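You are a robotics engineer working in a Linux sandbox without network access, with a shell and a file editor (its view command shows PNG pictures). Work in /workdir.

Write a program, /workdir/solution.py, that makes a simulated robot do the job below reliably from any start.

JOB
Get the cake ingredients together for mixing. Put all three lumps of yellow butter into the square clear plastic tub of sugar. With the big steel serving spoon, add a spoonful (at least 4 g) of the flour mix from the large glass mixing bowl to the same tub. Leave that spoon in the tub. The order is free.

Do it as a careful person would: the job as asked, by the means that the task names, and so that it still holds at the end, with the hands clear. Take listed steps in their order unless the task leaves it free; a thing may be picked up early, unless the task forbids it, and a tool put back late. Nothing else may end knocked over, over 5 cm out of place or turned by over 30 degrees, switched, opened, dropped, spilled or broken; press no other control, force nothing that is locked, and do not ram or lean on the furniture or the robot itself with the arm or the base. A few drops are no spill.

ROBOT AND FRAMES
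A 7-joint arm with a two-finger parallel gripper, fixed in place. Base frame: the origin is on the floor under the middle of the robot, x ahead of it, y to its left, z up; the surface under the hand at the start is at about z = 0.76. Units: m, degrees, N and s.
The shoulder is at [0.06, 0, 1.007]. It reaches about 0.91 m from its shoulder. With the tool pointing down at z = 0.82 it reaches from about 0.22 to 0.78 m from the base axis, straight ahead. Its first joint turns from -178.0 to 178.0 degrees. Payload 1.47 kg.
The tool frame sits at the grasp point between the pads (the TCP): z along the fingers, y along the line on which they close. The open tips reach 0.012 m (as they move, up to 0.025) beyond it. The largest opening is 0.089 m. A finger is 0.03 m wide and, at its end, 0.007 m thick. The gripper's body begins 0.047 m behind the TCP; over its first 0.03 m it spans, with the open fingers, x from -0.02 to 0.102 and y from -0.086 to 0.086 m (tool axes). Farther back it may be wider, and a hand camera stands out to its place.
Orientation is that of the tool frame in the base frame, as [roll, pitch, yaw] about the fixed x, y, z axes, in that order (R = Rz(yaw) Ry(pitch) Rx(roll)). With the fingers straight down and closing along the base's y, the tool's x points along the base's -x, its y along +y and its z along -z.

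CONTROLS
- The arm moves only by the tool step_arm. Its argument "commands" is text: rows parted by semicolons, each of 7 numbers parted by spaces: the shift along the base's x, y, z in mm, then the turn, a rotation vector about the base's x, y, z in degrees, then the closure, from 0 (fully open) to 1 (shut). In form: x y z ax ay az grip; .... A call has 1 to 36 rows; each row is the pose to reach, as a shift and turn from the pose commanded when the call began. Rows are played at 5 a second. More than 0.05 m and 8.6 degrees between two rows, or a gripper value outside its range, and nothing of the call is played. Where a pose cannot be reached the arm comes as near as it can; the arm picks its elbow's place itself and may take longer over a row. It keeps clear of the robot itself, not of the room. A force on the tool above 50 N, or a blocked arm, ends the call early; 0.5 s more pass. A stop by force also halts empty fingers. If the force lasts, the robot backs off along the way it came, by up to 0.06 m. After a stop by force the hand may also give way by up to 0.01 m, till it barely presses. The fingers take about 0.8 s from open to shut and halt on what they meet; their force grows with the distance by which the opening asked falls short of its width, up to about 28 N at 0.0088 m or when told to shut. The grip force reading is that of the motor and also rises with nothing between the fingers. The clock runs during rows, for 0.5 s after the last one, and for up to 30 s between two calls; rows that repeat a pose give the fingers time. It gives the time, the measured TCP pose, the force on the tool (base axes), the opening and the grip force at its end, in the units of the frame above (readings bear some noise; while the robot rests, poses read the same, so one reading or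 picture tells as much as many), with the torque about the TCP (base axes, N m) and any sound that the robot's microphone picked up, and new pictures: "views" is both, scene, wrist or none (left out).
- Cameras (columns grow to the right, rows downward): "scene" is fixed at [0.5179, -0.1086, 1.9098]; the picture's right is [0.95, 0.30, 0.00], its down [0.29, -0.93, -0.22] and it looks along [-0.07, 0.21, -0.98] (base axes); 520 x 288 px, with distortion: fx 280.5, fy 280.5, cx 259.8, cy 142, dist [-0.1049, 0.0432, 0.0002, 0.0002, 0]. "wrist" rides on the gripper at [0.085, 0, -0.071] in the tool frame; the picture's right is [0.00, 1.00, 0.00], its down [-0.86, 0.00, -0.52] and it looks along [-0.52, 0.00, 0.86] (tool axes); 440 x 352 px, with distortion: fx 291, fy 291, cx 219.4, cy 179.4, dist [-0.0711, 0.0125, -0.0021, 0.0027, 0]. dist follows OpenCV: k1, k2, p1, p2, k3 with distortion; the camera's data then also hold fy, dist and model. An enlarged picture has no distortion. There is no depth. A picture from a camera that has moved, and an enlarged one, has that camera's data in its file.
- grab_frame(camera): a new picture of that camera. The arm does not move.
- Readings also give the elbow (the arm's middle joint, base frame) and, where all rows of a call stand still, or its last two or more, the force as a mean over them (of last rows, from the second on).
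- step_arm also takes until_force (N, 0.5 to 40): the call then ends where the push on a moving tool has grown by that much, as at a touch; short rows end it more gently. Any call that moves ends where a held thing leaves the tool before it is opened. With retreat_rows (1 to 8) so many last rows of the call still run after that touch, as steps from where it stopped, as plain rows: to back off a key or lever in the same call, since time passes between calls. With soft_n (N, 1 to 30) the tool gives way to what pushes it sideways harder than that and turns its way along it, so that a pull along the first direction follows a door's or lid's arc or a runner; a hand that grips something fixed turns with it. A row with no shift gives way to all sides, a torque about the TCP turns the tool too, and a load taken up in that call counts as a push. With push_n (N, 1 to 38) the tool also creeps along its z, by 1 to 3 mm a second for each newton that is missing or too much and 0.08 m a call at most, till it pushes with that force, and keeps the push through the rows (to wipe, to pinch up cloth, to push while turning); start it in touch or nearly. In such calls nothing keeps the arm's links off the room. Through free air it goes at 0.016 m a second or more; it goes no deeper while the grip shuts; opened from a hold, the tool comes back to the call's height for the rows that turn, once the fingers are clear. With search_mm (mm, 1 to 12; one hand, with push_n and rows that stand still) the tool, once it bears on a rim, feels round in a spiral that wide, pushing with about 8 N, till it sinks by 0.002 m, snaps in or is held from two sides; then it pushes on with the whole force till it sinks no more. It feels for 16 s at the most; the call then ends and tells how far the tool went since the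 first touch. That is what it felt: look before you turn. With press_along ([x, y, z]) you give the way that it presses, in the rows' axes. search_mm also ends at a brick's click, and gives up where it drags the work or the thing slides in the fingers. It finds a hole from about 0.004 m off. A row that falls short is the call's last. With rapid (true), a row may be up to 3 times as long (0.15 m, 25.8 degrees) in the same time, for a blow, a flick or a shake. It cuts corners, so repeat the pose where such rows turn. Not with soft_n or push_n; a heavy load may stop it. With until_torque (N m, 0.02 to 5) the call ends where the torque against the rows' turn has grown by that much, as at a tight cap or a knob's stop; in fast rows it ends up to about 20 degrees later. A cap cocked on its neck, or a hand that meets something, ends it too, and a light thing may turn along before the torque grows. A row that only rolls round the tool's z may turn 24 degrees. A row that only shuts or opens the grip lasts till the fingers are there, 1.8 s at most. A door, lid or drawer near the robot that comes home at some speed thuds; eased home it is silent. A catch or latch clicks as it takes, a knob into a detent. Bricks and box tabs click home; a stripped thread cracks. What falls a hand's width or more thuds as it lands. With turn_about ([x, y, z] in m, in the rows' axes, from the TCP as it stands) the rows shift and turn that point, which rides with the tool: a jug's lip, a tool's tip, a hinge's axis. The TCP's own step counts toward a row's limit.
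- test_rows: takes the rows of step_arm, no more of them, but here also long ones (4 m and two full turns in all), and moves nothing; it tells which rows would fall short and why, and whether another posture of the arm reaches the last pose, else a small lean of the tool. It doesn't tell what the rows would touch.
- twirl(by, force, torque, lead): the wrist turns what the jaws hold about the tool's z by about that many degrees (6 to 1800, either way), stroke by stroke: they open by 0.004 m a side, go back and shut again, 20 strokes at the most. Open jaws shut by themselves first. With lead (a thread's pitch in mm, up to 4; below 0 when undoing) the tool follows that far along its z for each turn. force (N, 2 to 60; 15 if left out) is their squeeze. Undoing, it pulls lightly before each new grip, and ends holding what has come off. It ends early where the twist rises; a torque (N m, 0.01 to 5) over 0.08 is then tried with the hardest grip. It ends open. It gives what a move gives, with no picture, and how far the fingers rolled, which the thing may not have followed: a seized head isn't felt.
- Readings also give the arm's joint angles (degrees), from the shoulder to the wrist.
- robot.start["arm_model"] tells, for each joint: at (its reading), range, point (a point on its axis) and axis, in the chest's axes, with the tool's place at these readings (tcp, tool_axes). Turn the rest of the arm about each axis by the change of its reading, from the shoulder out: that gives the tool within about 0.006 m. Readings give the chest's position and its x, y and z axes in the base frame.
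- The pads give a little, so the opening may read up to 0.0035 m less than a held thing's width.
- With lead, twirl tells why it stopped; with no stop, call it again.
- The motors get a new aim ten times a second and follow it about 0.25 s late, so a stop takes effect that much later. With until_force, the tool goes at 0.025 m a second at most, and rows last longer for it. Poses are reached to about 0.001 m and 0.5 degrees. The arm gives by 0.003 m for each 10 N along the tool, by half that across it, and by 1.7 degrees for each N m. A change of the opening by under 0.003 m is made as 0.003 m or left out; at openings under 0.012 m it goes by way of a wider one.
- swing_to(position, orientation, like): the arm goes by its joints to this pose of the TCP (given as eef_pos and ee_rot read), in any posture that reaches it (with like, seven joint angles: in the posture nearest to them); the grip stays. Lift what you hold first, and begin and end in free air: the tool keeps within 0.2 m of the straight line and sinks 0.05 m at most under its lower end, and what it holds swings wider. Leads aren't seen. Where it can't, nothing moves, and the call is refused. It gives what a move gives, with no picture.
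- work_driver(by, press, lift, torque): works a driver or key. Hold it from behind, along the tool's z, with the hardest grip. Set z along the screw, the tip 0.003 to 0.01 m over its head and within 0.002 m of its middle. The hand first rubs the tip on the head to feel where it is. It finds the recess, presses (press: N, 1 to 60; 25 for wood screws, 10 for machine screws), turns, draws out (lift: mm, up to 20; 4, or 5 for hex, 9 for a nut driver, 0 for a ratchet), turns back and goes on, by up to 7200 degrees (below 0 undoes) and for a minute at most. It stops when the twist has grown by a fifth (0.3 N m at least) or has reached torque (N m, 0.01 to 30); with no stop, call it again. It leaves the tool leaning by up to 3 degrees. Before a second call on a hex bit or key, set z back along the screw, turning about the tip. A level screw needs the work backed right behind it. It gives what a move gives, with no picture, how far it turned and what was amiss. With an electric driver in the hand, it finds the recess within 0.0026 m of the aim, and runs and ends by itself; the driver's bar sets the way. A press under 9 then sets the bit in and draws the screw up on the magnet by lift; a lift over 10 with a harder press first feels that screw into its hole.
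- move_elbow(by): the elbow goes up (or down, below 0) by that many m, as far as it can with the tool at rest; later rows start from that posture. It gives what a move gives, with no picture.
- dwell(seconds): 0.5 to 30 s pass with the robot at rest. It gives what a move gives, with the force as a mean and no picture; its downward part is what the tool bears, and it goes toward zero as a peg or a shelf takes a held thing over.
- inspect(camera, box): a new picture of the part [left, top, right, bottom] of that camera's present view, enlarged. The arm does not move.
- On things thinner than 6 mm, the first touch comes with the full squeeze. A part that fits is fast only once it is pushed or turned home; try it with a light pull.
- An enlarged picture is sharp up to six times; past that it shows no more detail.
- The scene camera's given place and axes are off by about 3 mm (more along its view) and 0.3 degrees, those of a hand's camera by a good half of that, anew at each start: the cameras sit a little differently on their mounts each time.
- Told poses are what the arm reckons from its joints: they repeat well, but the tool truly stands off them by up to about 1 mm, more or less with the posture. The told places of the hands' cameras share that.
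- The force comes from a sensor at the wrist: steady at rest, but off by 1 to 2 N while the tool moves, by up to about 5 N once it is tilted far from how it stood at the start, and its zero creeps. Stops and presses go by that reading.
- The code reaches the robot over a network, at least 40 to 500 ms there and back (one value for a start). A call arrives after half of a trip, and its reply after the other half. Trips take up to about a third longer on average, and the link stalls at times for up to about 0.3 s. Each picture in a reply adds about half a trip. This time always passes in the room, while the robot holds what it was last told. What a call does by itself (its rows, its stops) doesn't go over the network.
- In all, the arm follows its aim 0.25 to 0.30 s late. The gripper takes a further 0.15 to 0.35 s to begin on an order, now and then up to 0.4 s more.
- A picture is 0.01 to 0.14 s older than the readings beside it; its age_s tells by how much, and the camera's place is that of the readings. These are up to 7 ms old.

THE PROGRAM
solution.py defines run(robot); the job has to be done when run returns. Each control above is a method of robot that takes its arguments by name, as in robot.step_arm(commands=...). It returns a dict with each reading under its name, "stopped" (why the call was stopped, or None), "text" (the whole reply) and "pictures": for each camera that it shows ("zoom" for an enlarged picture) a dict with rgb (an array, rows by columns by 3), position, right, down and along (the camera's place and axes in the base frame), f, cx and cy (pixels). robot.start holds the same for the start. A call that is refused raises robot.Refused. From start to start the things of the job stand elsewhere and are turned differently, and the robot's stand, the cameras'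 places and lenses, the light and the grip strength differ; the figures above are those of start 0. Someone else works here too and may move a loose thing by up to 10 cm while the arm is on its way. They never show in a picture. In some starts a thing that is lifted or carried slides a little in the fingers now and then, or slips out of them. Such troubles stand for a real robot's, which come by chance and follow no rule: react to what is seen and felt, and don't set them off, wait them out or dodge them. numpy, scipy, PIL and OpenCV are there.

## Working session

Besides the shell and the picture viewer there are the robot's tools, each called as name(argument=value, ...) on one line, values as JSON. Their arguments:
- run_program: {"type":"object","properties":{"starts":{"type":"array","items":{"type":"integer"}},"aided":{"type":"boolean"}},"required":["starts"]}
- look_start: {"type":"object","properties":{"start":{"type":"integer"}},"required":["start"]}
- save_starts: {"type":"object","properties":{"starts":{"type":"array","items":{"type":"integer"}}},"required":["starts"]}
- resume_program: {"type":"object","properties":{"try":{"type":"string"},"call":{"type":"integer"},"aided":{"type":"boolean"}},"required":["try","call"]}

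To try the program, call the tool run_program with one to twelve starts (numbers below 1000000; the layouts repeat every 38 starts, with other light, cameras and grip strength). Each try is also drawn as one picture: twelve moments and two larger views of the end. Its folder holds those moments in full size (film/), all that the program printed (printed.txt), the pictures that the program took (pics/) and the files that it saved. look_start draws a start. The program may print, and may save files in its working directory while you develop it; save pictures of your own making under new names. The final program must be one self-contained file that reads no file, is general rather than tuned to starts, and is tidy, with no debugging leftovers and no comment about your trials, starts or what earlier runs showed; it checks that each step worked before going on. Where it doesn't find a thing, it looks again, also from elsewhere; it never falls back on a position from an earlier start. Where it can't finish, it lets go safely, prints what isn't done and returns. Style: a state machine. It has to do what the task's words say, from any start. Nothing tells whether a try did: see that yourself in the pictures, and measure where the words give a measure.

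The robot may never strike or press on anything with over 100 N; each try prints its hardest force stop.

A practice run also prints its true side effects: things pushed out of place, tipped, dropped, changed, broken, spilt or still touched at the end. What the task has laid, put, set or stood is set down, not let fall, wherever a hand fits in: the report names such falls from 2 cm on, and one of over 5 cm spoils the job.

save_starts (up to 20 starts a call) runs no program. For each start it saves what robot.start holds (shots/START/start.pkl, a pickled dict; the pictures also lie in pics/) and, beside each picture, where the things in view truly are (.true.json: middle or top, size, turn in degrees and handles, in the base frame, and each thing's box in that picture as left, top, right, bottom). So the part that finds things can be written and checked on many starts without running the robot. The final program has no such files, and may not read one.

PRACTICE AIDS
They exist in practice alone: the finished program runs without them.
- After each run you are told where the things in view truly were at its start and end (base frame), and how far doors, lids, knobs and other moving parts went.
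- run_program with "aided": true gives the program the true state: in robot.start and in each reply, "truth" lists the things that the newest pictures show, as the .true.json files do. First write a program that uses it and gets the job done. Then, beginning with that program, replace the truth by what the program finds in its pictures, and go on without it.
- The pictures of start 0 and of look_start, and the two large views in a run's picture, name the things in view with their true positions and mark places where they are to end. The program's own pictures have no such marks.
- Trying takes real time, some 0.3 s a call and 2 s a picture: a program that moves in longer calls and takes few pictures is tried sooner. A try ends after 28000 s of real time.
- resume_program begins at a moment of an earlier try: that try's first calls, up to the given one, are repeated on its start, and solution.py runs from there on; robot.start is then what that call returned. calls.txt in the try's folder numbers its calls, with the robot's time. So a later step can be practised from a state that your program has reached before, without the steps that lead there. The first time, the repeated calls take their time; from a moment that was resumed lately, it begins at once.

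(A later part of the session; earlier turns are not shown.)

```bash
cd /workdir; ls; wc -l src/*.py; cat src/a_base.py src/b_arm.py
```

```text
__pycache__
build.sh
dev.py
devsrc
exp1.py
exp2.py
exp3.py
exp4.py
exp5.py
exp6.py
lib.py
log.txt
montage.py
pics
runs
shots
solution.py
src
start0
tmp
  303 src/a_base.py
  223 src/b_arm.py
  139 src/c_view.py
  255 src/d_find.py
  192 src/e_plan.py
  380 src/f_job.py
 1492 total
"""Put three lumps of butter, a spoonful of flour and the serving spoon into the tub of sugar.

The job is a state machine (class Job). Lengths are in m and angles in degrees, in the base frame.
"""

import itertools
from collections import Counter
from dataclasses import dataclass, replace

import cv2
import numpy as np
from scipy import ndimage
from scipy.optimize import least_squares, minimize
from scipy.spatial.transform import Rotation

TABLE = 0.76
UP = np.array([0.0, 0.0, 1.0])
TRAVEL = TABLE + 0.23  # height of the TCP at which a held lump clears the tub and the spoon
REACH = 0.98  # nothing farther from the base axis can be picked up
LUMPS = 3

TUB_RIM = TABLE + 0.142
SUGAR = TABLE + 0.02
BOWL_RIM = TABLE + 0.106
BOWL_RADIUS = 0.107
FLOUR = TABLE + 0.05

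OPENING = 0.0888
JAW_ROOM = 0.024  # how much wider than a lump the jaws stand as they go round it
RELEASE_ROOM = 0.011  # how much they open to let go of it
TOUCH, FIRM, CRUSHING = 0.45, 4.8, 11.5  # squeezes on butter, in N
BUTTER_STIFFNESS = 1750.0  # N of squeeze for each m by which the jaws are asked to close
SPOON_GAP = 0.03  # their opening round the spoon's handle
CARRY = TUB_RIM + 0.055  # height at which the spoon's head is carried
LEVEL = 2.0  # tilt at which the spoon carries flour over the table
SCOOPED = 5.0  # its tilt as it comes out of the flour
SETTLE = 22.0  # tilt at which loose flour drops off over the bowl
STEEP = 24.0  # tilt beyond which the rest is not safe over the table
SPILLING = 40.0  # tilt beyond which too little of it may be left
CAMERA_ON_TOOL = np.array([0.085, 0.0, -0.071])
CAMERA_PITCH = 31.0  # the wrist camera looks this far back from the tool's z


class Trouble(Exception):
    """A step did not work; the job looks again and goes on from what it sees."""


# ---------------------------------------------------------------- geometry


def wrap(angle, period=360.0):
    return (angle + period / 2) % period - period / 2


def toward(heading, rise=0.0):
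    """Unit vector(s) with this heading and this angle above the horizontal."""
    heading, rise = np.broadcast_arrays(np.radians(heading), np.radians(rise))
    return np.stack([np.cos(rise) * np.cos(heading), np.cos(rise) * np.sin(heading), np.sin(rise)], -1)


def bearing(vector):
    return float(np.degrees(np.arctan2(vector[1], vector[0])))


def level_gap(a, b):
    return float(np.hypot(a[0] - b[0], a[1] - b[1]))


def at_height(point, z):
    return np.array([point[0], point[1], z])


def normalised(vectors):
    return vectors / np.linalg.norm(vectors, axis=-1, keepdims=True)


def grid(*axes):
    return np.array(list(itertools.product(*axes)), float)


@dataclass
class Pose:
    """A tool pose with level jaws: the camera is on the heading's side, and the fingers lean that way."""

    p: np.ndarray
    heading: float
    lean: float = 0.0

    @property
    def axes(self):
        x, z = toward(self.heading, self.lean), toward(self.heading, self.lean - 90)
        return np.column_stack([x, np.cross(z, x), z])

    def to_base(self, points):
        return self.p + points @ self.axes.T

    def to_tool(self, points):
        return (points - self.p) @ self.axes

    def shifted(self, shift):
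        return replace(self, p=self.p + shift)

    def backed(self, distance):
        return self.shifted(-distance * self.axes[:, 2])

    @classmethod
    def of(cls, position, axes):
        heading = wrap(bearing(axes[:, 1]) + 90)
        return cls(position, heading, float(np.degrees(np.arctan2(axes[:, 2] @ toward(heading), -axes[2, 2]))))

    @classmethod
    def holding(cls, on_tool, place, heading, lean):
        """The pose that brings a point which rides on the tool to this place."""
        return cls(place - cls(np.zeros(3), heading, lean).to_base(on_tool), heading, lean)

    @classmethod
    def viewing(cls, target, distance, heading, lean):
        """The pose from which the wrist camera has the target in the middle of its picture."""
        camera = target - distance * toward(heading, lean - CAMERA_PITCH - 90)
        return cls.holding(CAMERA_ON_TOOL, camera, heading, lean)


def finger_reach(gap):
    """How far the fingertips stand out beyond the TCP."""
    return 0.026 - 0.0135 * (gap / OPENING) ** 3


def finger_points(gap):
    """Points on the fingers and their linkage, in tool axes."""
    half, tip = gap / 2, finger_reach(gap)
    knuckle = np.array([0.055 + 0.35 * gap, -0.037 - 3.4 * gap**2])
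    link = np.vstack([np.linspace([half + 0.016, tip - 0.04], knuckle, 8), np.linspace(knuckle, [0.052, -0.08], 4)])
    side = np.vstack([
        grid((-0.016, 0, 0.016), [half + 0.007], tip - np.linspace(0, 0.037, 5)),
        grid((-0.009, 0.009), [half + 0.013], tip - np.linspace(0.008, 0.04, 4)),
        [(x, y, z) for x in (-0.007, 0.007) for y, z in link],
    ])
    return np.vstack([side, side * [1, -1, 1]])


def hand_points(gap):
    """Points on the whole hand: fingers, body, connector box and camera."""
    return np.vstack([
        finger_points(gap),
        grid((-0.021, 0.021), np.linspace(-0.052, 0.052, 11), [-0.045]),
        grid((-0.027, 0.027), np.linspace(-0.052, 0.052, 5), [-0.075]),
        grid((-0.038, 0.038), (-0.045, 0, 0.045), (-0.12, -0.16)),
        grid((-0.057, -0.035), (-0.022, 0, 0.022), (-0.078, -0.118)),
        grid([0.074], (-0.015, 0, 0.015), [-0.074]),
        grid([0.1], (-0.015, 0, 0.015), [-0.06]),
        grid([0.114], (-0.015, 0, 0.015), [-0.085]),
    ])


# ---------------------------------------------------------------- the things


@dataclass
class Lump:
    """A lump of butter as a rounded block (a superellipsoid) that stands on the table."""

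    centre: np.ndarray
    yaw: float = 0.0
    half: tuple = (0.021, 0.021, 0.024)

    POWER = 2.8

    @property
    def axes(self):
        return np.column_stack([toward(self.yaw), toward(self.yaw + 90), UP])

    def extent(self, directions):
        """How far it reaches from its centre along each direction."""
        dual = self.POWER / (self.POWER - 1)
        return (np.abs(directions @ self.axes * self.half) ** dual).sum(-1) ** (1 / dual)

    def slant(self, direction):
        """Angle between a direction and the line through the two points that flat jaws touch along it."""
        local = direction @ self.axes * self.half
        touch = self.axes @ (self.half * np.sign(local) * np.abs(local) ** (1 / (self.POWER - 1)))
        return float(np.degrees(np.arccos(min(normalised(touch) @ direction, 1.0))))

    def surface(self):
        rays = toward(*grid(range(0, 360, 30), range(-90, 91, 30)).T)
        rays /= ((np.abs(rays) ** self.POWER).sum(-1) ** (1 / self.POWER))[:, None]
        return self.centre + (rays * self.half) @ self.axes.T


@dataclass
class Tub:
    """The tapered tub with rounded corners; its centre is given at the height of the rim."""

    centre: np.ndarray
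    yaw: float

    @staticmethod
    def outline(yaw, half):
        """Points round a square with the rim's rounded corners, from its middle."""
        angles = np.radians(np.arange(2.5, 360, 5))
        power = 4.75
        radii = half / (np.abs(np.cos(angles)) ** power + np.abs(np.sin(angles)) ** power) ** (1 / power)
        return radii[:, None] * toward(yaw + np.degrees(angles))

    def outside_wall(self, points):
        """Level distance from the inner face of the wall, below zero within the tub."""
        local = np.abs((points - self.centre) @ np.column_stack([toward(self.yaw), toward(self.yaw + 90)]))
        half = np.interp(points[..., 2], (SUGAR, TUB_RIM), (0.047, 0.055))
        corner = np.interp(points[..., 2], (SUGAR, TUB_RIM), (0.018, 0.024))
        beyond = local - (half - corner)[..., None]
        return np.linalg.norm(np.maximum(beyond, 0), axis=-1) + np.minimum(beyond.max(-1), 0) - corner

    def clearance(self, points):
        level = np.abs(self.outside_wall(points) - 0.0045) - 0.0045
        above = points[..., 2] - TUB_RIM
        return np.where(above > 0, np.hypot(np.maximum(level, 0), above), np.maximum(level, above))

    def corners(self):
        return [wrap(self.yaw + 45 + 90 * k) for k in range(4)]

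    def corner_near(self, heading):
        return heading + wrap(self.yaw + 45 - heading, 90)

    def spot(self, heading, distance, z):
        return at_height(self.centre + distance * toward(heading), z)


@dataclass
class Spoon:
    """The serving spoon; heading and tilt are those of the way from its head to the end of its handle."""

    centre: np.ndarray
    heading: float
    tilt: float

    TIP, HEAD, END = -0.1225, -0.087, 0.1255
    STATIONS = (-0.1225, -0.087, -0.045, -0.02, 0.002, 0.024, 0.044, 0.064, 0.084, 0.104, 0.117, 0.1255)
    HALF_WIDTH = (0.006, 0.02, 0.0028, 0.0028, 0.0033, 0.004, 0.005, 0.0062, 0.0075, 0.0082, 0.0078, 0.003)
    ARCH = (0.001, -0.001, 0.003, 0.0058, 0.0065, 0.0058, 0.0035, 0.0005, -0.0022, -0.004, -0.0042, -0.0042)

    @property
    def axes(self):
        along, up = toward(self.heading, self.tilt), toward(self.heading, self.tilt + 90)
        return np.column_stack([along, np.cross(up, along), up])

    @classmethod
    def resting(cls, middle, radius, floor, heading, offset, station):
        """In a vessel: its tip is at the height of the floor, and this station is on the rim round the middle,
        with the handle so far to the left of it."""
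        rim = middle + 0.003 * UP + offset * toward(heading + 90) + np.sqrt(radius**2 - offset**2) * toward(heading)
        length, _, arch = cls.local(station) - cls.local(cls.TIP)
        tilt = np.degrees(np.arcsin(min((rim[2] - floor) / length, 1.0)) - np.arctan2(arch, length))
        return cls(rim - cls(np.zeros(3), heading, tilt).point(station), heading, tilt)

    @classmethod
    def half_width(cls, station):
        return np.interp(station, cls.STATIONS, cls.HALF_WIDTH)

    @classmethod
    def local(cls, station, across=0.0):
        station, across = np.broadcast_arrays(station, across)
        return np.stack([station, across, np.interp(station, cls.STATIONS, cls.ARCH)], -1)

    def point(self, station, across=0.0):
        return self.centre + self.local(station, across) @ self.axes.T


@dataclass
class SpoonHold:
    """How the spoon sits in the fingers: by how much it is steeper than the tool leans.

    The handle tapers, so it is held by the front edges of the pads, and there it swivels when it slides.
    """

    pitch: float

    STATION = 0.016
    PIVOT = np.array([0.018, 0.0, 0.006])

    def spoon(self, pose):
        spoon = Spoon(np.zeros(3), pose.heading, pose.lean + self.pitch)
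        return replace(spoon, centre=pose.to_base(self.PIVOT) - spoon.point(self.STATION))

    def pose(self, station, place, heading, tilt):
        """The tool pose that brings a station of the spoon to this place, with this heading and tilt."""
        pose = Pose(np.zeros(3), heading, tilt - self.pitch)
        return pose.shifted(place - self.spoon(pose).point(station))

    def steepest(self, poses):
        """The greatest tilt that the spoon has in these poses."""
        return max(pose.lean for pose in poses) + self.pitch

    def outline(self):
        """Points on the spoon, in tool axes."""
        pose, stations = Pose(np.zeros(3), 0.0), np.arange(Spoon.TIP, Spoon.END, 0.005)
        points = self.spoon(pose).point(stations, np.outer([-1, 0, 1], Spoon.half_width(stations)))
        return pose.to_tool(points.reshape(-1, 3))


def bowl_clearance(bowl, points):
    level = np.linalg.norm((points - bowl)[..., :2], axis=-1) - BOWL_RADIUS
    return np.hypot(np.maximum(level, 0), np.maximum(points[..., 2] - BOWL_RIM, 0))


# ---------------------------------------------------------------- the arm


class Kinematics:
    """The arm's model, used to tell which poses are in comfortable reach."""

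    STRETCHED = 34.0  # least angle of the elbow that leaves some reach in hand

    def __init__(self, start):
        model, chest = start["arm_model"], np.array(start["chest axes"])
        self.points = np.array(start["chest position"]) + np.array(model["point"]) @ chest
        self.axes = normalised(np.array(model["axis"]) @ chest)
        self.at = np.array(model["at"])
        self.tcp = np.array(start["eef_pos"])
        self.tool = Rotation.from_euler("xyz", start["ee_rot"], degrees=True).as_matrix()
        self.low, self.high = (np.array(model["range"]) + [12, -12]).T
        self.low[3] = self.STRETCHED
        self.shoulder = self.points[0]

    def azimuth(self, point):
        return bearing(point - self.shoulder)

    def forward(self, angles):
        """The TCP, the tool's axes, and the point and the axis of each joint."""
        turn, shift, points, axes = np.eye(3), np.zeros(3), [], []
        steps = Rotation.from_rotvec(self.axes * np.radians(angles - self.at)[:, None]).as_matrix()
        for point, axis, step in zip(self.points, self.axes, steps):
            points.append(turn @ point + shift)
            axes.append(turn @ axis)
            shift, turn = shift + turn @ (point - step @ point), turn @ step
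        return turn @ self.tcp + shift, turn @ self.tool, np.array(points), np.array(axes)

    def solve(self, pose):
        """Joint angles for the pose with the elbow up, or None."""
        azimuth, goal = self.azimuth(pose.p), pose.axes
        angles = np.clip([azimuth, 25, 0, 90, 0, 60, wrap(azimuth - pose.heading)], self.low, self.high)
        for _ in range(40):
            tcp, tool, points, axes = self.forward(angles)
            error = np.r_[pose.p - tcp, 0.2 * Rotation.from_matrix(goal @ tool.T).as_rotvec()]
            if np.linalg.norm(error) < 0.001:
                return angles
            jacobian = np.hstack([np.cross(axes, tcp - points), 0.2 * axes]).T
            free = np.array([1, 1, 0.1, 1, 1, 1, 1.0])
            step = free * (jacobian.T @ np.linalg.solve(jacobian * free @ jacobian.T + 2e-4 * np.eye(6), error))
            step = np.degrees(step)
            angles = np.clip(angles + step * min(1.0, 25 / np.abs(step).max()), self.low, self.high)
        return None

    def reaches(self, *poses):
        return all(self.solve(pose) is not None for pose in poses)

    def raised(self, pose, z):
        """The pose at this height or above, drawn in toward the shoulder as far as the reach demands."""
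        high = replace(pose, p=at_height(pose.p, max(z, pose.p[2])))
        for inward in np.arange(0, 0.2, 0.015):
            drawn = high.shifted(-inward * toward(self.azimuth(pose.p)))
            if self.reaches(drawn):
                return drawn
        return high

    def hidden(self, angles, eye, targets):
        """Which of the targets the arm hides from an eye."""
        tcp, tool, points, _ = self.forward(angles)
        chain = [points[0] - 0.27 * UP, points[0], points[2], points[3], points[5], points[6], tcp - 0.06 * tool[:, 2]]
        radii = (0.075, 0.09, 0.075, 0.085, 0.06, 0.052)
        balls = np.vstack([np.linspace(a, b, 10) for a, b in zip(chain, chain[1:])]) - eye
        rays = normalised(targets - eye)
        off_ray = (balls**2).sum(-1) - (rays @ balls.T) ** 2
        return (off_ray < np.repeat(radii, 10) ** 2).any(-1)


def closure(gap):
    return min(max(1 - gap / OPENING, 0.0), 1.0)


class Arm:
    """Moves the tool along smooth paths and keeps the newest readings."""

    ROW_TIME = 0.2
    MOST_ROWS = 36
    LEAST_STEP = 0.0032  # of the jaws

    def __init__(self, robot):
        self.robot = robot
        self.model = Kinematics(robot.start)
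        self.asked = OPENING
        self.reading = robot.start
        self.aim = self.measured()

    def measured(self):
        turn = Rotation.from_euler("xyz", self.reading["ee_rot"], degrees=True)
        return np.array(self.reading["eef_pos"], float), turn.as_matrix()

    @property
    def pose(self):
        return Pose.of(*self.aim)

    @property
    def angles(self):
        return np.array(self.reading["joint angles"])

    @property
    def gap(self):
        return self.reading["finger_gap"]

    @property
    def squeeze(self):
        return self.reading["grasp_force"]

    def look(self, camera):
        return View(self.robot.grab_frame(camera=camera)["pictures"][camera])

    def enlarge(self, camera, view, target, radius):
        """An enlarged picture of what lies within the radius of the target, or None if it is out of view."""
        half = radius * view.f / np.linalg.norm(target - view.eye)
        middle = view.project(target)
        if not view.contains(middle):
            return None
        box = np.clip([middle - half, middle + half], 0, view.size).round().astype(int).ravel().tolist()
        return View(self.robot.inspect(camera=camera, box=box)["pictures"]["zoom"])

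    def play(self, rows, **options):
        """Run rows of (position, axes); returns whether the last one was reached."""
        position, axes = self.aim
        text = "; ".join(
            " ".join(f"{value:.3f}" for value in (
                *(1000 * (p - position)), *Rotation.from_matrix(r @ axes.T).as_rotvec(degrees=True), closure(self.asked)))
            for p, r in rows)
        self.reading = self.robot.step_arm(commands=text, **options)
        position, axes = self.measured()
        miss = np.linalg.norm(position - rows[-1][0])
        twist = np.degrees(Rotation.from_matrix(axes @ rows[-1][1].T).magnitude())
        arrived = not self.reading["stopped"] and miss < 0.004 and twist < 2
        self.aim = rows[-1] if arrived else (position, axes)
        if "left the tool" in (self.reading["stopped"] or ""):
            raise Trouble("the held thing slipped out of the fingers")
        return arrived

    def rows_along(self, poses, speed, turn_rate):
        """Rows that follow straight legs between the poses, starting and ending gently."""
        knots = np.array([[*pose.p, pose.heading, pose.lean] for pose in [self.pose, *poses]])
        knots[:, 3] = np.unwrap(knots[:, 3], period=360)
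        legs = np.diff(knots, axis=0)
        spans = np.maximum(np.linalg.norm(legs[:, :3], axis=1) / speed, np.hypot(legs[:, 3], legs[:, 4]) / turn_rate)
        clock = np.r_[0, np.cumsum(spans + 1e-6)]
        count = int(np.ceil(clock[-1] / self.ROW_TIME)) + 2
        pace = np.minimum(np.minimum(np.arange(1, count + 1), np.arange(count, 0, -1)), 3)
        times = clock[-1] * np.cumsum(pace) / pace.sum()
        values = np.column_stack([np.interp(times, clock, column) for column in knots.T])
        return [(row[:3], Pose(row[:3], *row[3:]).axes) for row in values]

    def move(self, *poses, speed=0.2, turn_rate=38.0):
        rows = self.rows_along(poses, speed, turn_rate)
        rows.append(rows[-1])
        for first in range(0, len(rows), self.MOST_ROWS):
            if not self.play(rows[first:first + self.MOST_ROWS]):
                raise Trouble(f"the arm did not reach its pose ({self.reading['stopped'] or 'it fell short'})")

    def feel(self, pose, force):
        """Move slowly to the pose; returns False if a touch ended the move first."""
        return self.play(self.rows_along([pose], 0.04, 20.0)[:self.MOST_ROWS], until_force=force)

    def travel(self, pose, height=TRAVEL, **pace):
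        """Go up, round the shoulder to above the pose, and down to it; the wrist turns the way that it has room."""
        polar = []
        for end, turned in ((self.pose, -self.angles[6]), (pose, 0.0)):
            end = self.model.raised(end, height)
            azimuth = self.model.azimuth(end.p)
            polar.append([azimuth, level_gap(end.p, self.model.shoulder), end.p[2],
                          turned + wrap(end.heading - azimuth - turned), end.lean])
        arc = [Pose(at_height(self.model.shoulder + radius * toward(azimuth), z), azimuth + turn, lean)
               for azimuth, radius, z, turn, lean in np.linspace(*polar, 9)]
        self.move(*arc, pose, **pace)

    def rise(self, height):
        """Go straight up by this much, or by as much of it as is in reach."""
        for pose in (self.pose.shifted(share * height * UP) for share in (1, 0.6, 0.3)):
            if self.model.reaches(pose):
                return self.move(pose, speed=0.08)

    def raise_elbow(self):
        """In free air, swing the elbow back up if it has drifted to one side; the tool ends where it was."""
        angles = self.model.solve(self.pose)
        if abs(self.angles[2]) > 20 and angles is not None:
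            turn = Rotation.from_matrix(self.aim[1]).as_euler("xyz", degrees=True)
            self.reading = self.robot.swing_to(position=self.aim[0].tolist(), orientation=turn.tolist(), like=angles.tolist())
            self.aim = self.measured()

    def rest(self, seconds):
        self.reading = self.robot.dwell(seconds=seconds)

    def ask_gap(self, gap):
        """Have the jaws go to this opening along with the next move."""
        self.asked = float(np.clip(gap, 0, OPENING))

    def set_gap(self, *gaps):
        """Take the jaws to these openings, one after the other, with the arm at rest."""
        self.ask_gap(gaps[-1])
        self.reading = self.robot.step_arm(commands="; ".join(f"0 0 0 0 0 0 {closure(gap):.4f}" for gap in gaps))
        if self.reading["stopped"]:
            self.aim = self.measured()

    def close_gently(self, width):
        """Close on a soft thing that is no wider than this, until the jaws hold it firmly without crushing it.

        The jaws are steady at a light touch and in a firm hold, but hunt in between. So they feel for the touch
        in fine steps, each by way of a wider opening, and go on from there in one stride.
        """
        self.set_gap(width)
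        for _ in range(90):
            if self.asked < 0.022:
                break
            if self.squeeze < TOUCH:
                self.set_gap(self.asked + self.LEAST_STEP, self.asked - 0.0005)
            elif self.squeeze < FIRM:
                self.set_gap(self.asked - max((8.0 - self.squeeze) / BUTTER_STIFFNESS, self.LEAST_STEP))
            elif self.squeeze > CRUSHING:
                self.set_gap(self.asked + self.LEAST_STEP)
            else:
                return
        raise Trouble("the fingers found nothing to hold")
```

```bash
cd /workdir; cat src/e_plan.py
```

```text
# ---------------------------------------------------------------- planning


def cheapest(options, feasible, what):
    """The first feasible option in the order of cost; options are (cost, option) pairs."""
    for _, option in sorted(options, key=lambda pair: pair[0]):
        if feasible(option):
            return option
    raise Trouble(f"no way was found to {what}")


def plan_overlook(model, target, distance):
    """A pose high above the table from which the wrist camera sees the target."""
    azimuth = model.azimuth(target)
    poses = [Pose.viewing(target, distance, azimuth, lean) for lean in (20, 5, 35, 50, 65)]
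    return cheapest(enumerate(model.raised(pose, TRAVEL + 0.02) for pose in poses), model.reaches, "look there")


@dataclass
class Grip:
    """The pose in which the jaws close on a lump of this width, and the pose from which they come to it."""

    pose: Pose
    entry: Pose
    width: float


def plan_lump_grip(model, lump, views, tub, bowl):
    """The grip across a narrow side of the lump that keeps the hand farthest from everything else.

    A lump is widest at its foot, so the fingers go down almost to the table.
    """
    masks = [(view, clutter(view, lump)) for view in views]
    options = []
    for side, lean in grid(range(0, 360, 15), (-30, -15, 0, 15, 25, 35, 45, 55)):
        heading, skew = lump.yaw + side, wrap(side, 90)
        turn = abs(wrap(heading - model.azimuth(lump.centre)))
        width = 2 * lump.extent(toward(heading + 90))
        if turn > 150 or width > 0.068:
            continue
        points = np.vstack([hand_points(width + JAW_ROOM), finger_points(width)])
        pose = Pose(lump.centre, heading, lean)
        pose = pose.shifted((TABLE + 0.005 - pose.to_base(points)[:, 2].min()) * UP)
        awkward = (60 * max(width - 0.042, 0) + abs(skew) / 25 + (lump.slant(toward(heading + 90)) / 10) ** 2
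                   + abs(lean - 10) / 50 + (turn / 130) ** 2)
        for rise, length in ((90, 0.055), (70, 0.14), (110, 0.14)):
            way = toward(heading, rise)
            swept = (pose.to_base(points) + np.outer(np.arange(0, 0.15, 0.02), way)[:, None]).reshape(-1, 3)
            room = min(tub.clearance(swept).min(), 1.0 if bowl is None else bowl_clearance(bowl, swept).min())
            if room < 0.003:
                continue
            covered = np.array([view.sample(mask, swept, 1.0) for view, mask in masks])
            exposed = np.interp(swept[:, 2] - TABLE, (0.06, 0.14, 0.23, 0.26), (1, 0.5, 0.2, 0))
            hidden = covered.min(0) * exposed
            risk = 2 * hidden.max() + 30 * hidden.mean() + 5 * (covered * exposed).mean() + 10 * ramp(room, 0.016, 0)
            options.append((awkward + risk + abs(rise - 90) / 15, Grip(pose, pose.shifted(length * way), width)))
    return cheapest(options, lambda grip: model.reaches(grip.pose, grip.entry.shifted(0.025 * UP)), "grip the lump")


def lowest_clear(tub, points, margin):
    """How far points above the tub can go straight down before they come within the margin of its wall."""
    drops = np.arange(0, 0.25, 0.002)
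    clear = tub.clearance(points - drops[:, None, None] * UP).min(-1) >= margin
    return drops[np.argmin(clear) - 1] if not clear.all() else drops[-1]


def plan_release(model, tub, held, gap, butter, spoon_heading):
    """The pose that brings the held lump (points in tool axes) lowest over a free part of the tub's floor,
    away from the corner that the spoon's tip will need."""
    hand = hand_points(gap + RELEASE_ROOM)
    options = []
    for heading, (lean, distance) in itertools.product(tub.corners(), grid((-20, -10, 0, 10, 20), np.arange(-0.03, 0.031, 0.01))):
        turn = abs(wrap(heading - model.azimuth(tub.centre)))
        if turn > 140:
            continue
        high = Pose.holding(held.mean(0), tub.spot(heading, distance, TRAVEL), heading, lean)
        lump = high.to_base(held)
        drop = min(lowest_clear(tub, high.to_base(hand), 0.004), lowest_clear(tub, lump, 0.004))
        fall = lump[:, 2].min() - drop - SUGAR
        crowd = np.sum(np.linalg.norm((butter - lump.mean(0))[:, :2], axis=1) < 0.028)
        in_the_way = 0 if spoon_heading is None else max(-distance * toward(heading) @ toward(spoon_heading), 0)
        cost = 100 * fall + 0.02 * crowd - 30 * abs(distance) + 80 * in_the_way + (turn / 200) ** 2
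        if fall < 0.08:
            options.append((cost, high.shifted(-drop * UP)))
    return cheapest(options, lambda pose: model.reaches(pose, pose.shifted(0.1 * UP)), "lower the lump into the tub")


def within_reach(model, hold, station, place, heading, tilt):
    """The pose that brings a station of the spoon to a place, tilted no more beyond this than the reach demands."""
    poses = (hold.pose(station, place, heading, tilt + more) for more in range(0, 31, 3))
    return cheapest(enumerate(poses), model.reaches, "reach there with the spoon")


def plan_spoon_grip(model, spoon):
    """The hold and its pose. A tool that leans less than the spoon has the head in its camera's view."""
    def feasible(option):
        hold, pose = option
        return model.reaches(pose, pose.backed(0.06), hold.pose(Spoon.HEAD, dug_out(spoon), spoon.heading, SCOOPED))

    holds = [SpoonHold(pitch) for pitch in range(6, -9, -2)]
    poses = [hold.pose(hold.STATION, spoon.point(hold.STATION), spoon.heading, spoon.tilt) for hold in holds]
    return cheapest(enumerate(zip(holds, poses)), feasible, "grip the spoon")


def dug_out(spoon):
    """Where the head of a spoon that is stuck in the flour comes out of it."""
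    return at_height(spoon.point(Spoon.HEAD) - 0.025 * toward(spoon.heading), BOWL_RIM)


def plan_dig(model, hold, pose):
    """Poses that draw the buried head up and out of the flour until the spoon is nearly level."""
    spoon = hold.spoon(pose)
    places, tilts = np.linspace(spoon.point(Spoon.HEAD), dug_out(spoon), 4), np.linspace(spoon.tilt, SCOOPED, 4)
    return [within_reach(model, hold, Spoon.HEAD, place, spoon.heading, tilt) for place, tilt in zip(places[1:], tilts[1:])]


def plan_plunge(model, hold, bowl, heading):
    """Poses that take the held spoon's tip from above the bowl steeply into the flour, and push it on
    under the flour until the handle is down on the rim."""
    steps = ((0.02, 0.085, 52), (-0.012, 0.016, 52), (-0.056, 0.014, 34))
    return [within_reach(model, hold, Spoon.TIP, at_height(bowl + distance * toward(heading), TABLE + height), heading, tilt)
            for distance, height, tilt in steps]


def over_bowl(model, bowl):
    return at_height(bowl - 0.045 * toward(model.azimuth(bowl)), CARRY)


def plan_turn(model, hold, pose, bowl, heading, tilt=SETTLE):
    """Poses that raise the spoon's head over the bowl and turn the spoon about it to this heading."""
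    azimuth = model.azimuth(bowl)
    first, last = (azimuth + wrap(one - azimuth) for one in (pose.heading, heading))
    return [within_reach(model, hold, Spoon.HEAD, over_bowl(model, bowl), one, tilt)
            for one in np.linspace(first, last, int(abs(last - first) / 20) + 2)]


def plan_carry(model, hold, start, tub, heading):
    """Poses that take the spoon's head from a place straight to above the tub, as level as they can."""
    places = np.linspace(start, tub.spot(heading, -0.022, CARRY), 4)
    return [within_reach(model, hold, Spoon.HEAD, place, heading, LEVEL) for place in places]


def plan_pour(model, hold, tub, heading):
    """From flat to steep within the tub: the head sinks below the rim as it tilts."""
    steps = ((-0.042, 0.0, 12), (-0.04, -0.02, 24), (-0.038, -0.04, 40), (-0.035, -0.05, 60))
    return [within_reach(model, hold, Spoon.TIP, tub.spot(heading, distance, TUB_RIM + height), heading, tilt)
            for distance, height, tilt in steps]


def plan_heading(model, hold, bowl, tub, butter):
    """The corner of the tub over which the handle is to point, so that the spoon gets there as level as it can
    and its tip finds room; None if the flour can't be brought there."""
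    start, options = over_bowl(model, tub.centre if bowl is None else bowl), []
    for heading in tub.corners():
        turns = [wrap(heading - model.azimuth(place)) for place in (start, tub.centre)]
        if max(np.abs(turns)) > 150:
            continue
        try:
            tilt = hold.steepest(plan_carry(model, hold, start, tub, heading))
            plan_pour(model, hold, tub, heading)
        except Trouble:
            continue
        crowd = np.sum(np.linalg.norm((butter - tub.spot(heading, -0.04, 0))[:, :2], axis=1) < 0.022)
        options.append((tilt / 10 + (tilt / 12) ** 2 + crowd / 25 + abs(abs(turns[0]) - 70) / 90, heading))
    return min(options)[1] if options else None


def plan_spoon_rest(model, tub, hold, heading):
    """The pose, as near as the hand allows to how the spoon will lie, that brings its tip down to the sugar."""
    hand, outline = hand_points(SPOON_GAP), hold.outline()
    options = []
    for distance, tilt in grid(np.arange(-0.052, -0.029, 0.004), range(40, 63, 2)):
        high = hold.pose(Spoon.TIP, tub.spot(heading, distance, TUB_RIM), heading, tilt)
        drop = min(lowest_clear(tub, high.to_base(hand), 0.004), lowest_clear(tub, high.to_base(outline), 0.0),
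                   TUB_RIM - SUGAR + 0.005)
        low = high.shifted(-drop * UP)
        options.append((hold.spoon(low).centre[2] - drop, low))
    return cheapest(options, model.reaches, "stand the spoon in the tub")


def plan_spoon_lean(tub, hold, pose):
    """From a pose with the spoon's tip down, the one that leans it as far toward the rim as the hand allows."""
    hand, outline, spoon = hand_points(SPOON_GAP), hold.outline(), hold.spoon(pose)
    for tilt in np.arange(spoon.tilt, 30, -1.0):
        lower = hold.pose(Spoon.TIP, spoon.point(Spoon.TIP), spoon.heading, tilt)
        upper = lower.to_base(outline[outline[:, 0] > -0.03])
        if tub.clearance(lower.to_base(hand)).min() < 0.003 or tub.clearance(upper).min() < 0.003:
            break
        pose = lower
    return pose
```

```bash
cd /workdir; cat src/f_job.py
```

```text
# ---------------------------------------------------------------- the job


class Job:
    """The state machine. Each state is a method that does one step, checks it and returns the next state."""

    MOST_TROUBLES = 16
    MOST_REFILLS = 3

    def __init__(self, robot):
        self.robot = robot
        self.arm = Arm(robot)
        self.model = self.arm.model
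        self.scene = View(robot.start["pictures"]["scene"])
        self.work = self.model.azimuth(self.scene.at_level(self.scene.size / 2, TABLE))
        self.tub = self.bowl = self.spoon = self.lump = self.target = self.grip = None
        self.held = None  # points on the lump in the fingers, in tool axes
        self.hold = None  # how the spoon sits in the fingers
        self.butter = np.zeros((0, 3))
        self.false_lumps = []
        self.troubles = self.refills = self.lumps_in = self.lumps_lost = 0
        self.slipped = False  # a lump has left the fingers, and it may have fallen into the tub
        self.flour_in = self.spoon_in = False

    def run(self):
        state = self.survey
        while state:
            try:
                state = state()
            except (Trouble, self.robot.Refused) as trouble:
                print(f"{state.__name__}: {trouble}")
                self.troubles += 1
                if self.troubles < self.MOST_TROUBLES:
                    state = self.recover
                else:
                    state = self.give_up if self.troubles == self.MOST_TROUBLES else None
        self.report()

    def report(self):
        undone = [f"{LUMPS - self.lumps_in} of the lumps of butter"] * (self.lumps_in < LUMPS)
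        undone += ["a spoonful of flour"] * (not self.flour_in) + ["the spoon"] * (not self.spoon_in)
        if undone:
            print(f"Not done. Not known to be in the tub: {', '.join(undone)}.")
        else:
            print("Done: the butter, a spoonful of flour and the spoon are in the tub.")

    # -------- looking round

    @property
    def wants_lump(self):
        return self.held is None and self.hold is None and self.lumps_in + self.lumps_lost < LUMPS

    def park(self, side):
        """Take the hand so far round from the work, out of the scene camera's way."""
        azimuth = float(np.clip(self.work + side * (1 if self.work > -30 else -1), -130, 110))
        place = at_height(self.model.shoulder + 0.42 * toward(azimuth), TABLE + 0.34)
        self.arm.travel(Pose(place, azimuth, 10), TRAVEL + 0.04)
        self.arm.raise_elbow()

    def take_stock(self, camera):
        """Note where a new picture shows the tub, the bowl and the next lump; returns the next state, if it is clear."""
        view = self.arm.look(camera)
        if camera == "scene":
            self.scene = view
        lumps, tubs, bowls = likely_places(
            view, lambda place: camera == "scene" and self.model.hidden(self.arm.angles, view.eye, place))

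        def closer(places, radius):
            views = (self.arm.enlarge(camera, view, place, radius) if camera == "scene" else view for place in places)
            return ((place, near) for place, near in zip(places, views) if near is not None)

        for place, near in closer(([self.tub.centre] if self.tub else []) + tubs[:5], 0.15):
            if tub := find_tub(near, place, 0.11):
                butter = butter_in(near, tub)
                if self.slipped and len(butter) > len(self.butter) + 18:
                    self.lumps_in += 1
                self.tub, self.butter, self.slipped = tub, butter, False
                break
        for place, near in closer(bowls[:5] if self.bowl is None else [], 0.18):
            bowl, score = find_bowl(near, place, 0.06)
            if score + find_spoon(near, bowl)[1] > 0.9:
                self.bowl = bowl
                break
        lumps = [place for place in lumps if (self.tub is None or self.tub.outside_wall(place) > 0.015)
                 and all(level_gap(place, other) > 0.03 for other in self.false_lumps)]
        for place, near in closer(lumps[:5] if self.wants_lump and self.target is None else [], 0.07):
            if any(level_gap(one.centre, place) < 0.03 for one in find_lumps(near)):
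                self.target = place
                break
        return self.next_step()

    def next_step(self):
        if self.tub is None:
            return None
        if self.held is not None:
            return self.carry_lump
        if self.wants_lump:
            return None if self.target is None else self.size_up_lump
        return None if self.bowl is None else self.size_up_spoon

    def survey(self):
        """With the arm aside, look over the table with the scene camera."""
        self.target = None
        self.park(-80)
        return self.take_stock("scene") or self.search

    def search(self):
        """Look again with the arm on the other side, then with the wrist camera from all over the table."""
        self.park(80)
        if state := self.take_stock("scene"):
            return state
        for radius, turns in ((0.72, (60, 30, 0, -30, -60)), (0.42, (-50, 0, 50))):
            for turn in turns:
                place = at_height(self.model.shoulder + radius * toward(self.work + turn), TABLE)
                self.arm.travel(plan_overlook(self.model, place, 0.45), TRAVEL + 0.08)
                if state := self.take_stock("wrist"):
                    return state
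        if self.tub and self.wants_lump:
            print("search: no more butter is to be seen on the table")
            self.lumps_lost = LUMPS - self.lumps_in
            return self.survey
        print(f"search: the {'bowl with the spoon' if self.tub else 'tub'} is not to be seen")
        return self.give_up

    # -------- the butter

    def size_up_lump(self):
        """Look at the lump from above and choose the grip."""
        self.arm.ask_gap(OPENING)
        self.arm.travel(plan_overlook(self.model, self.target, 0.32))
        self.arm.raise_elbow()
        view = self.arm.look("wrist")
        self.tub = find_tub(view, self.tub.centre, 0.02) or self.tub
        near = [one for one in find_lumps(view)
                if level_gap(one.centre, self.target) < 0.13 and self.tub.outside_wall(one.centre) > 0.01]
        if not near:
            self.false_lumps.append(self.target)
            raise Trouble("no lump lies where one was expected")
        self.lump = min(near, key=lambda one: level_gap(one.centre, self.target)).lump()
        self.target = self.lump.centre
        self.grip = plan_lump_grip(self.model, self.lump, [self.scene, view], self.tub, self.bowl)
        return self.grip_lump

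    def grip_lump(self):
        """Lower the open jaws round the lump, see that it is between them, and close them gently."""
        grip = self.grip
        self.arm.ask_gap(grip.width + JAW_ROOM)
        self.arm.travel(grip.entry)
        if not self.arm.feel(grip.pose, 3.0):
            self.arm.move(grip.entry, speed=0.06)
            raise Trouble("the fingers met something on their way round the lump")
        if not shows_butter(self.arm.look("wrist"), self.lump):
            self.arm.move(grip.entry, speed=0.06)
            raise Trouble("the lump is not between the fingers")
        self.arm.close_gently(grip.width + 0.007)
        self.held = grip.pose.to_tool(self.lump.surface())
        self.arm.move(grip.pose.shifted(0.008 * UP), speed=0.03)
        self.keep_lump()
        self.arm.move(grip.entry, speed=0.08)
        return self.carry_lump

    def keep_lump(self):
        """Make sure that the lump is still in the fingers, and take up any slack."""
        if self.arm.squeeze < 0.8:
            raise Trouble("the lump has left the fingers")
        if self.arm.squeeze < 0.75 * FIRM:
            self.arm.set_gap(self.arm.asked - Arm.LEAST_STEP)

    def release_pose(self):
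        heading = plan_heading(self.model, SpoonHold(8.0), self.bowl, self.tub, self.butter)
        return plan_release(self.model, self.tub, self.held, self.arm.gap, self.butter, heading)

    def carry_lump(self):
        """Bring the lump over the tub and find the tub from close by."""
        self.keep_lump()
        release = self.release_pose()
        self.arm.travel(replace(release, p=at_height(release.p, TRAVEL)))
        self.keep_lump()
        self.tub = find_tub(self.arm.look("wrist"), self.tub.centre, 0.12)
        return self.release_lump if self.tub else self.survey

    def release_lump(self):
        """Lower the lump into the tub as far as the hand fits, let go, and see that it lies there."""
        release = self.release_pose()
        self.arm.travel(replace(release, p=at_height(release.p, TUB_RIM + 0.05)), TUB_RIM + 0.06)
        self.arm.feel(release, 2.5)
        if self.arm.pose.to_base(self.held)[:, 2].min() > TUB_RIM - 0.012:
            raise Trouble("the lump met something before it was in the tub")
        self.arm.set_gap(self.arm.gap + RELEASE_ROOM)
        self.held = None
        self.arm.move(replace(release, p=at_height(self.arm.pose.p, TRAVEL)), speed=0.08)
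        if not len(butter_in(self.arm.look("wrist"), self.tub)):
            raise Trouble("no butter shows in the tub")
        self.lumps_in += 1
        return self.survey

    # -------- the flour and the spoon

    def size_up_spoon(self):
        """Look down on the bowl and find the spoon in it."""
        self.arm.ask_gap(OPENING)
        for distance, inward in ((0.3, -0.02), (0.36, 0.04)):
            self.arm.travel(plan_overlook(self.model, self.bowl - inward * toward(self.model.azimuth(self.bowl)), distance))
            self.arm.raise_elbow()
            view = self.arm.look("wrist")
            bowl, rim_score = find_bowl(view, self.bowl, 0.12)
            self.spoon, score = find_spoon(view, bowl)
            if rim_score > 0.25 and score > 0.42:
                self.bowl = bowl
                return self.grip_spoon
        self.bowl = None
        raise Trouble("the spoon is not to be seen in the bowl")

    def grip_spoon(self):
        """Take the handle by its edges, near the spoon's middle."""
        hold, pose = plan_spoon_grip(self.model, self.spoon)
        self.arm.ask_gap(SPOON_GAP)
        self.arm.travel(pose.backed(0.05))
        if not self.arm.feel(pose, 3.0):
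            raise Trouble("the fingers met something on their way round the handle")
        self.arm.set_gap(0.0)
        self.hold = hold
        self.keep_spoon()
        return self.scoop

    def keep_spoon(self):
        if not 0.004 < self.arm.gap < 0.018:
            raise Trouble("the handle is not in the fingers")

    def shows_flour(self, view, **strictness):
        """Whether a wrist picture shows flour on the spoon; if so, note how the spoon sits in the fingers now."""
        self.keep_spoon()
        hold = find_load(view, Pose.of(*self.arm.measured()), self.hold, **strictness)
        self.hold = hold or self.hold
        return hold is not None

    def well_filled(self, poses):
        """Whether there is flour on the spoon, and it has not been tilted too far in these poses."""
        return self.shows_flour(self.arm.look("wrist")) and self.hold.steepest(poses) < SPILLING

    def scoop(self):
        """Draw the buried head up through the flour, so that it comes out heaped."""
        dig = plan_dig(self.model, self.hold, self.arm.pose)
        self.arm.move(*dig, speed=0.025, turn_rate=12)
        return self.level_spoon if self.well_filled(dig[-1:]) else self.refill

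    def level_spoon(self):
        """Over the bowl, let loose flour drop off, turn the spoon the way that it will pour, and level it."""
        hold = self.hold
        heading = plan_heading(self.model, hold, self.bowl, self.tub, self.butter)
        if heading is None:
            return self.refill
        carry = plan_carry(self.model, hold, over_bowl(self.model, self.bowl), self.tub, heading)
        if hold.steepest(carry) > STEEP and self.refills < self.MOST_REFILLS - 1:
            return self.refill
        settle = np.clip(hold.steepest(carry) + 10, SETTLE, SPILLING - 6)
        turn = plan_turn(self.model, hold, self.arm.pose, self.bowl, heading, settle)
        self.arm.move(*turn, carry[0], speed=0.08, turn_rate=30)
        if not self.well_filled(turn):
            return self.refill
        return self.level_spoon if self.hold.pitch > hold.pitch + 4 else self.carry_spoon

    def carry_spoon(self):
        """Carry the spoon straight to the tub, and look at both from there."""
        spoon = self.hold.spoon(self.arm.pose)
        self.arm.move(*plan_carry(self.model, self.hold, spoon.point(Spoon.HEAD), self.tub, spoon.heading), speed=0.1)
        view = self.arm.look("wrist")
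        if not self.shows_flour(view, least=0.38):
            raise Trouble("the flour is no longer on the spoon")
        outline = self.hold.outline()
        screens = [self.arm.pose.to_base(points) for points in (finger_points(self.arm.gap), outline[outline[:, 0] > 0])]
        tub = find_tub(view, self.tub.centre, 0.12, screens)
        if tub is None:
            raise Trouble("the tub is not under the spoon")
        self.tub = tub
        return self.pour

    def pour(self):
        """Tip the flour off within the tub, and once more if it clings."""
        spoon = self.hold.spoon(self.arm.pose)
        heading = self.tub.corner_near(spoon.heading)
        above = plan_carry(self.model, self.hold, spoon.point(Spoon.HEAD), self.tub, heading)[-1]
        tipping = plan_pour(self.model, self.hold, self.tub, heading)
        for poses, turn_rate in (([above, *tipping], 18), (tipping[-2:], 40)):
            self.arm.move(*poses, speed=0.04, turn_rate=turn_rate)
            self.arm.rest(1.0)
            self.keep_spoon()
            self.flour_in = find_load(self.arm.look("wrist"), self.arm.pose, self.hold) is None
            if self.flour_in:
                break
        return self.leave_spoon

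    def let_go_of_spoon(self):
        self.arm.set_gap(SPOON_GAP)
        self.spoon, self.hold = self.hold.spoon(self.arm.pose), None
        self.arm.move(self.arm.pose.backed(0.03).shifted(0.02 * UP), speed=0.06)
        self.arm.rise(0.09)

    def put_spoon_back(self, heading):
        """Push the spoon deep into the flour, with its handle this way, and lean it on the bowl's rim."""
        above, deep, leaning = plan_plunge(self.model, self.hold, self.bowl, heading)
        turn = plan_turn(self.model, self.hold, self.arm.pose, self.bowl, heading)
        self.arm.move(*turn, above, speed=0.08, turn_rate=30)
        if not self.arm.feel(deep, 4.0):
            self.arm.rise(0.01)
            self.arm.feel(replace(leaning, p=at_height(leaning.p, self.arm.pose.p[2] - 0.01)), 4.0)
        self.arm.feel(leaning, 4.0)
        self.let_go_of_spoon()

    def refill(self):
        """Stand the spoon in a fresh part of the flour, to take it anew."""
        self.refills += 1
        if self.refills > self.MOST_REFILLS:
            print("refill: no spoonful of flour could be brought to the tub")
            return self.give_up
        azimuth = self.model.azimuth(self.bowl)
        away = -np.sign(wrap(bearing(self.tub.centre - self.bowl) - azimuth))
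        self.put_spoon_back(azimuth + away * (80 if self.refills % 2 else 10))
        return self.size_up_spoon

    def leave_spoon(self):
        """Stand the spoon's tip on what is in the tub, lean the handle toward the rim and let go."""
        rest = plan_spoon_rest(self.model, self.tub, self.hold, self.arm.pose.heading)
        self.arm.move(rest.shifted(0.065 * UP), speed=0.04, turn_rate=18)
        self.arm.feel(rest, 1.5)
        self.arm.feel(plan_spoon_lean(self.tub, self.hold, self.arm.pose), 1.5)
        self.let_go_of_spoon()
        return self.check

    def check(self):
        """With the hand clear, see that the spoon has stayed in the tub."""
        self.arm.ask_gap(OPENING)
        for distance, sideways in ((0.32, 0.0), (0.36, 0.06), (0.36, -0.06)):
            place = self.tub.spot(self.model.azimuth(self.tub.centre) + 90, sideways, TUB_RIM)
            self.arm.travel(plan_overlook(self.model, place, distance), TRAVEL + 0.08)
            self.spoon_in = shows_handle(self.arm.look("wrist"), self.tub, self.spoon.heading)
            if self.spoon_in:
                break
        return None

    # -------- when a step has failed

    def recover(self):
        """Go on from what the fingers hold now."""
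        self.arm.rest(1.0)
        if self.hold is not None and self.arm.gap > 0.004:
            if self.flour_in:
                return self.leave_spoon
            if self.hold.spoon(self.arm.pose).point(Spoon.TIP)[2] < TUB_RIM + 0.01:
                self.arm.rise(0.07)
            self.arm.move(*plan_turn(self.model, self.hold, self.arm.pose, self.bowl, self.arm.pose.heading), speed=0.1)
            self.take_stock("scene")
            return self.level_spoon
        if self.held is not None and self.arm.squeeze > 0.8:
            return self.carry_lump
        self.slipped = self.held is not None
        self.held = self.hold = None
        self.arm.set_gap(max(self.arm.gap + RELEASE_ROOM, SPOON_GAP))
        if self.arm.pose.p[2] < TRAVEL:
            self.arm.rise(0.07)
        return self.survey

    def give_up(self):
        """Put back whatever is held, and take the hand clear."""
        if self.held is not None:
            self.arm.travel(self.grip.entry)
            self.arm.feel(self.grip.pose, 2.5)
        elif self.hold is not None:
            self.put_spoon_back(self.model.azimuth(self.bowl))
        self.arm.set_gap(max(self.arm.gap + RELEASE_ROOM, SPOON_GAP))
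        self.held = self.hold = None
        self.arm.rise(0.07)
        self.park(-80)
        return None


def run(robot):
    Job(robot).run()
```

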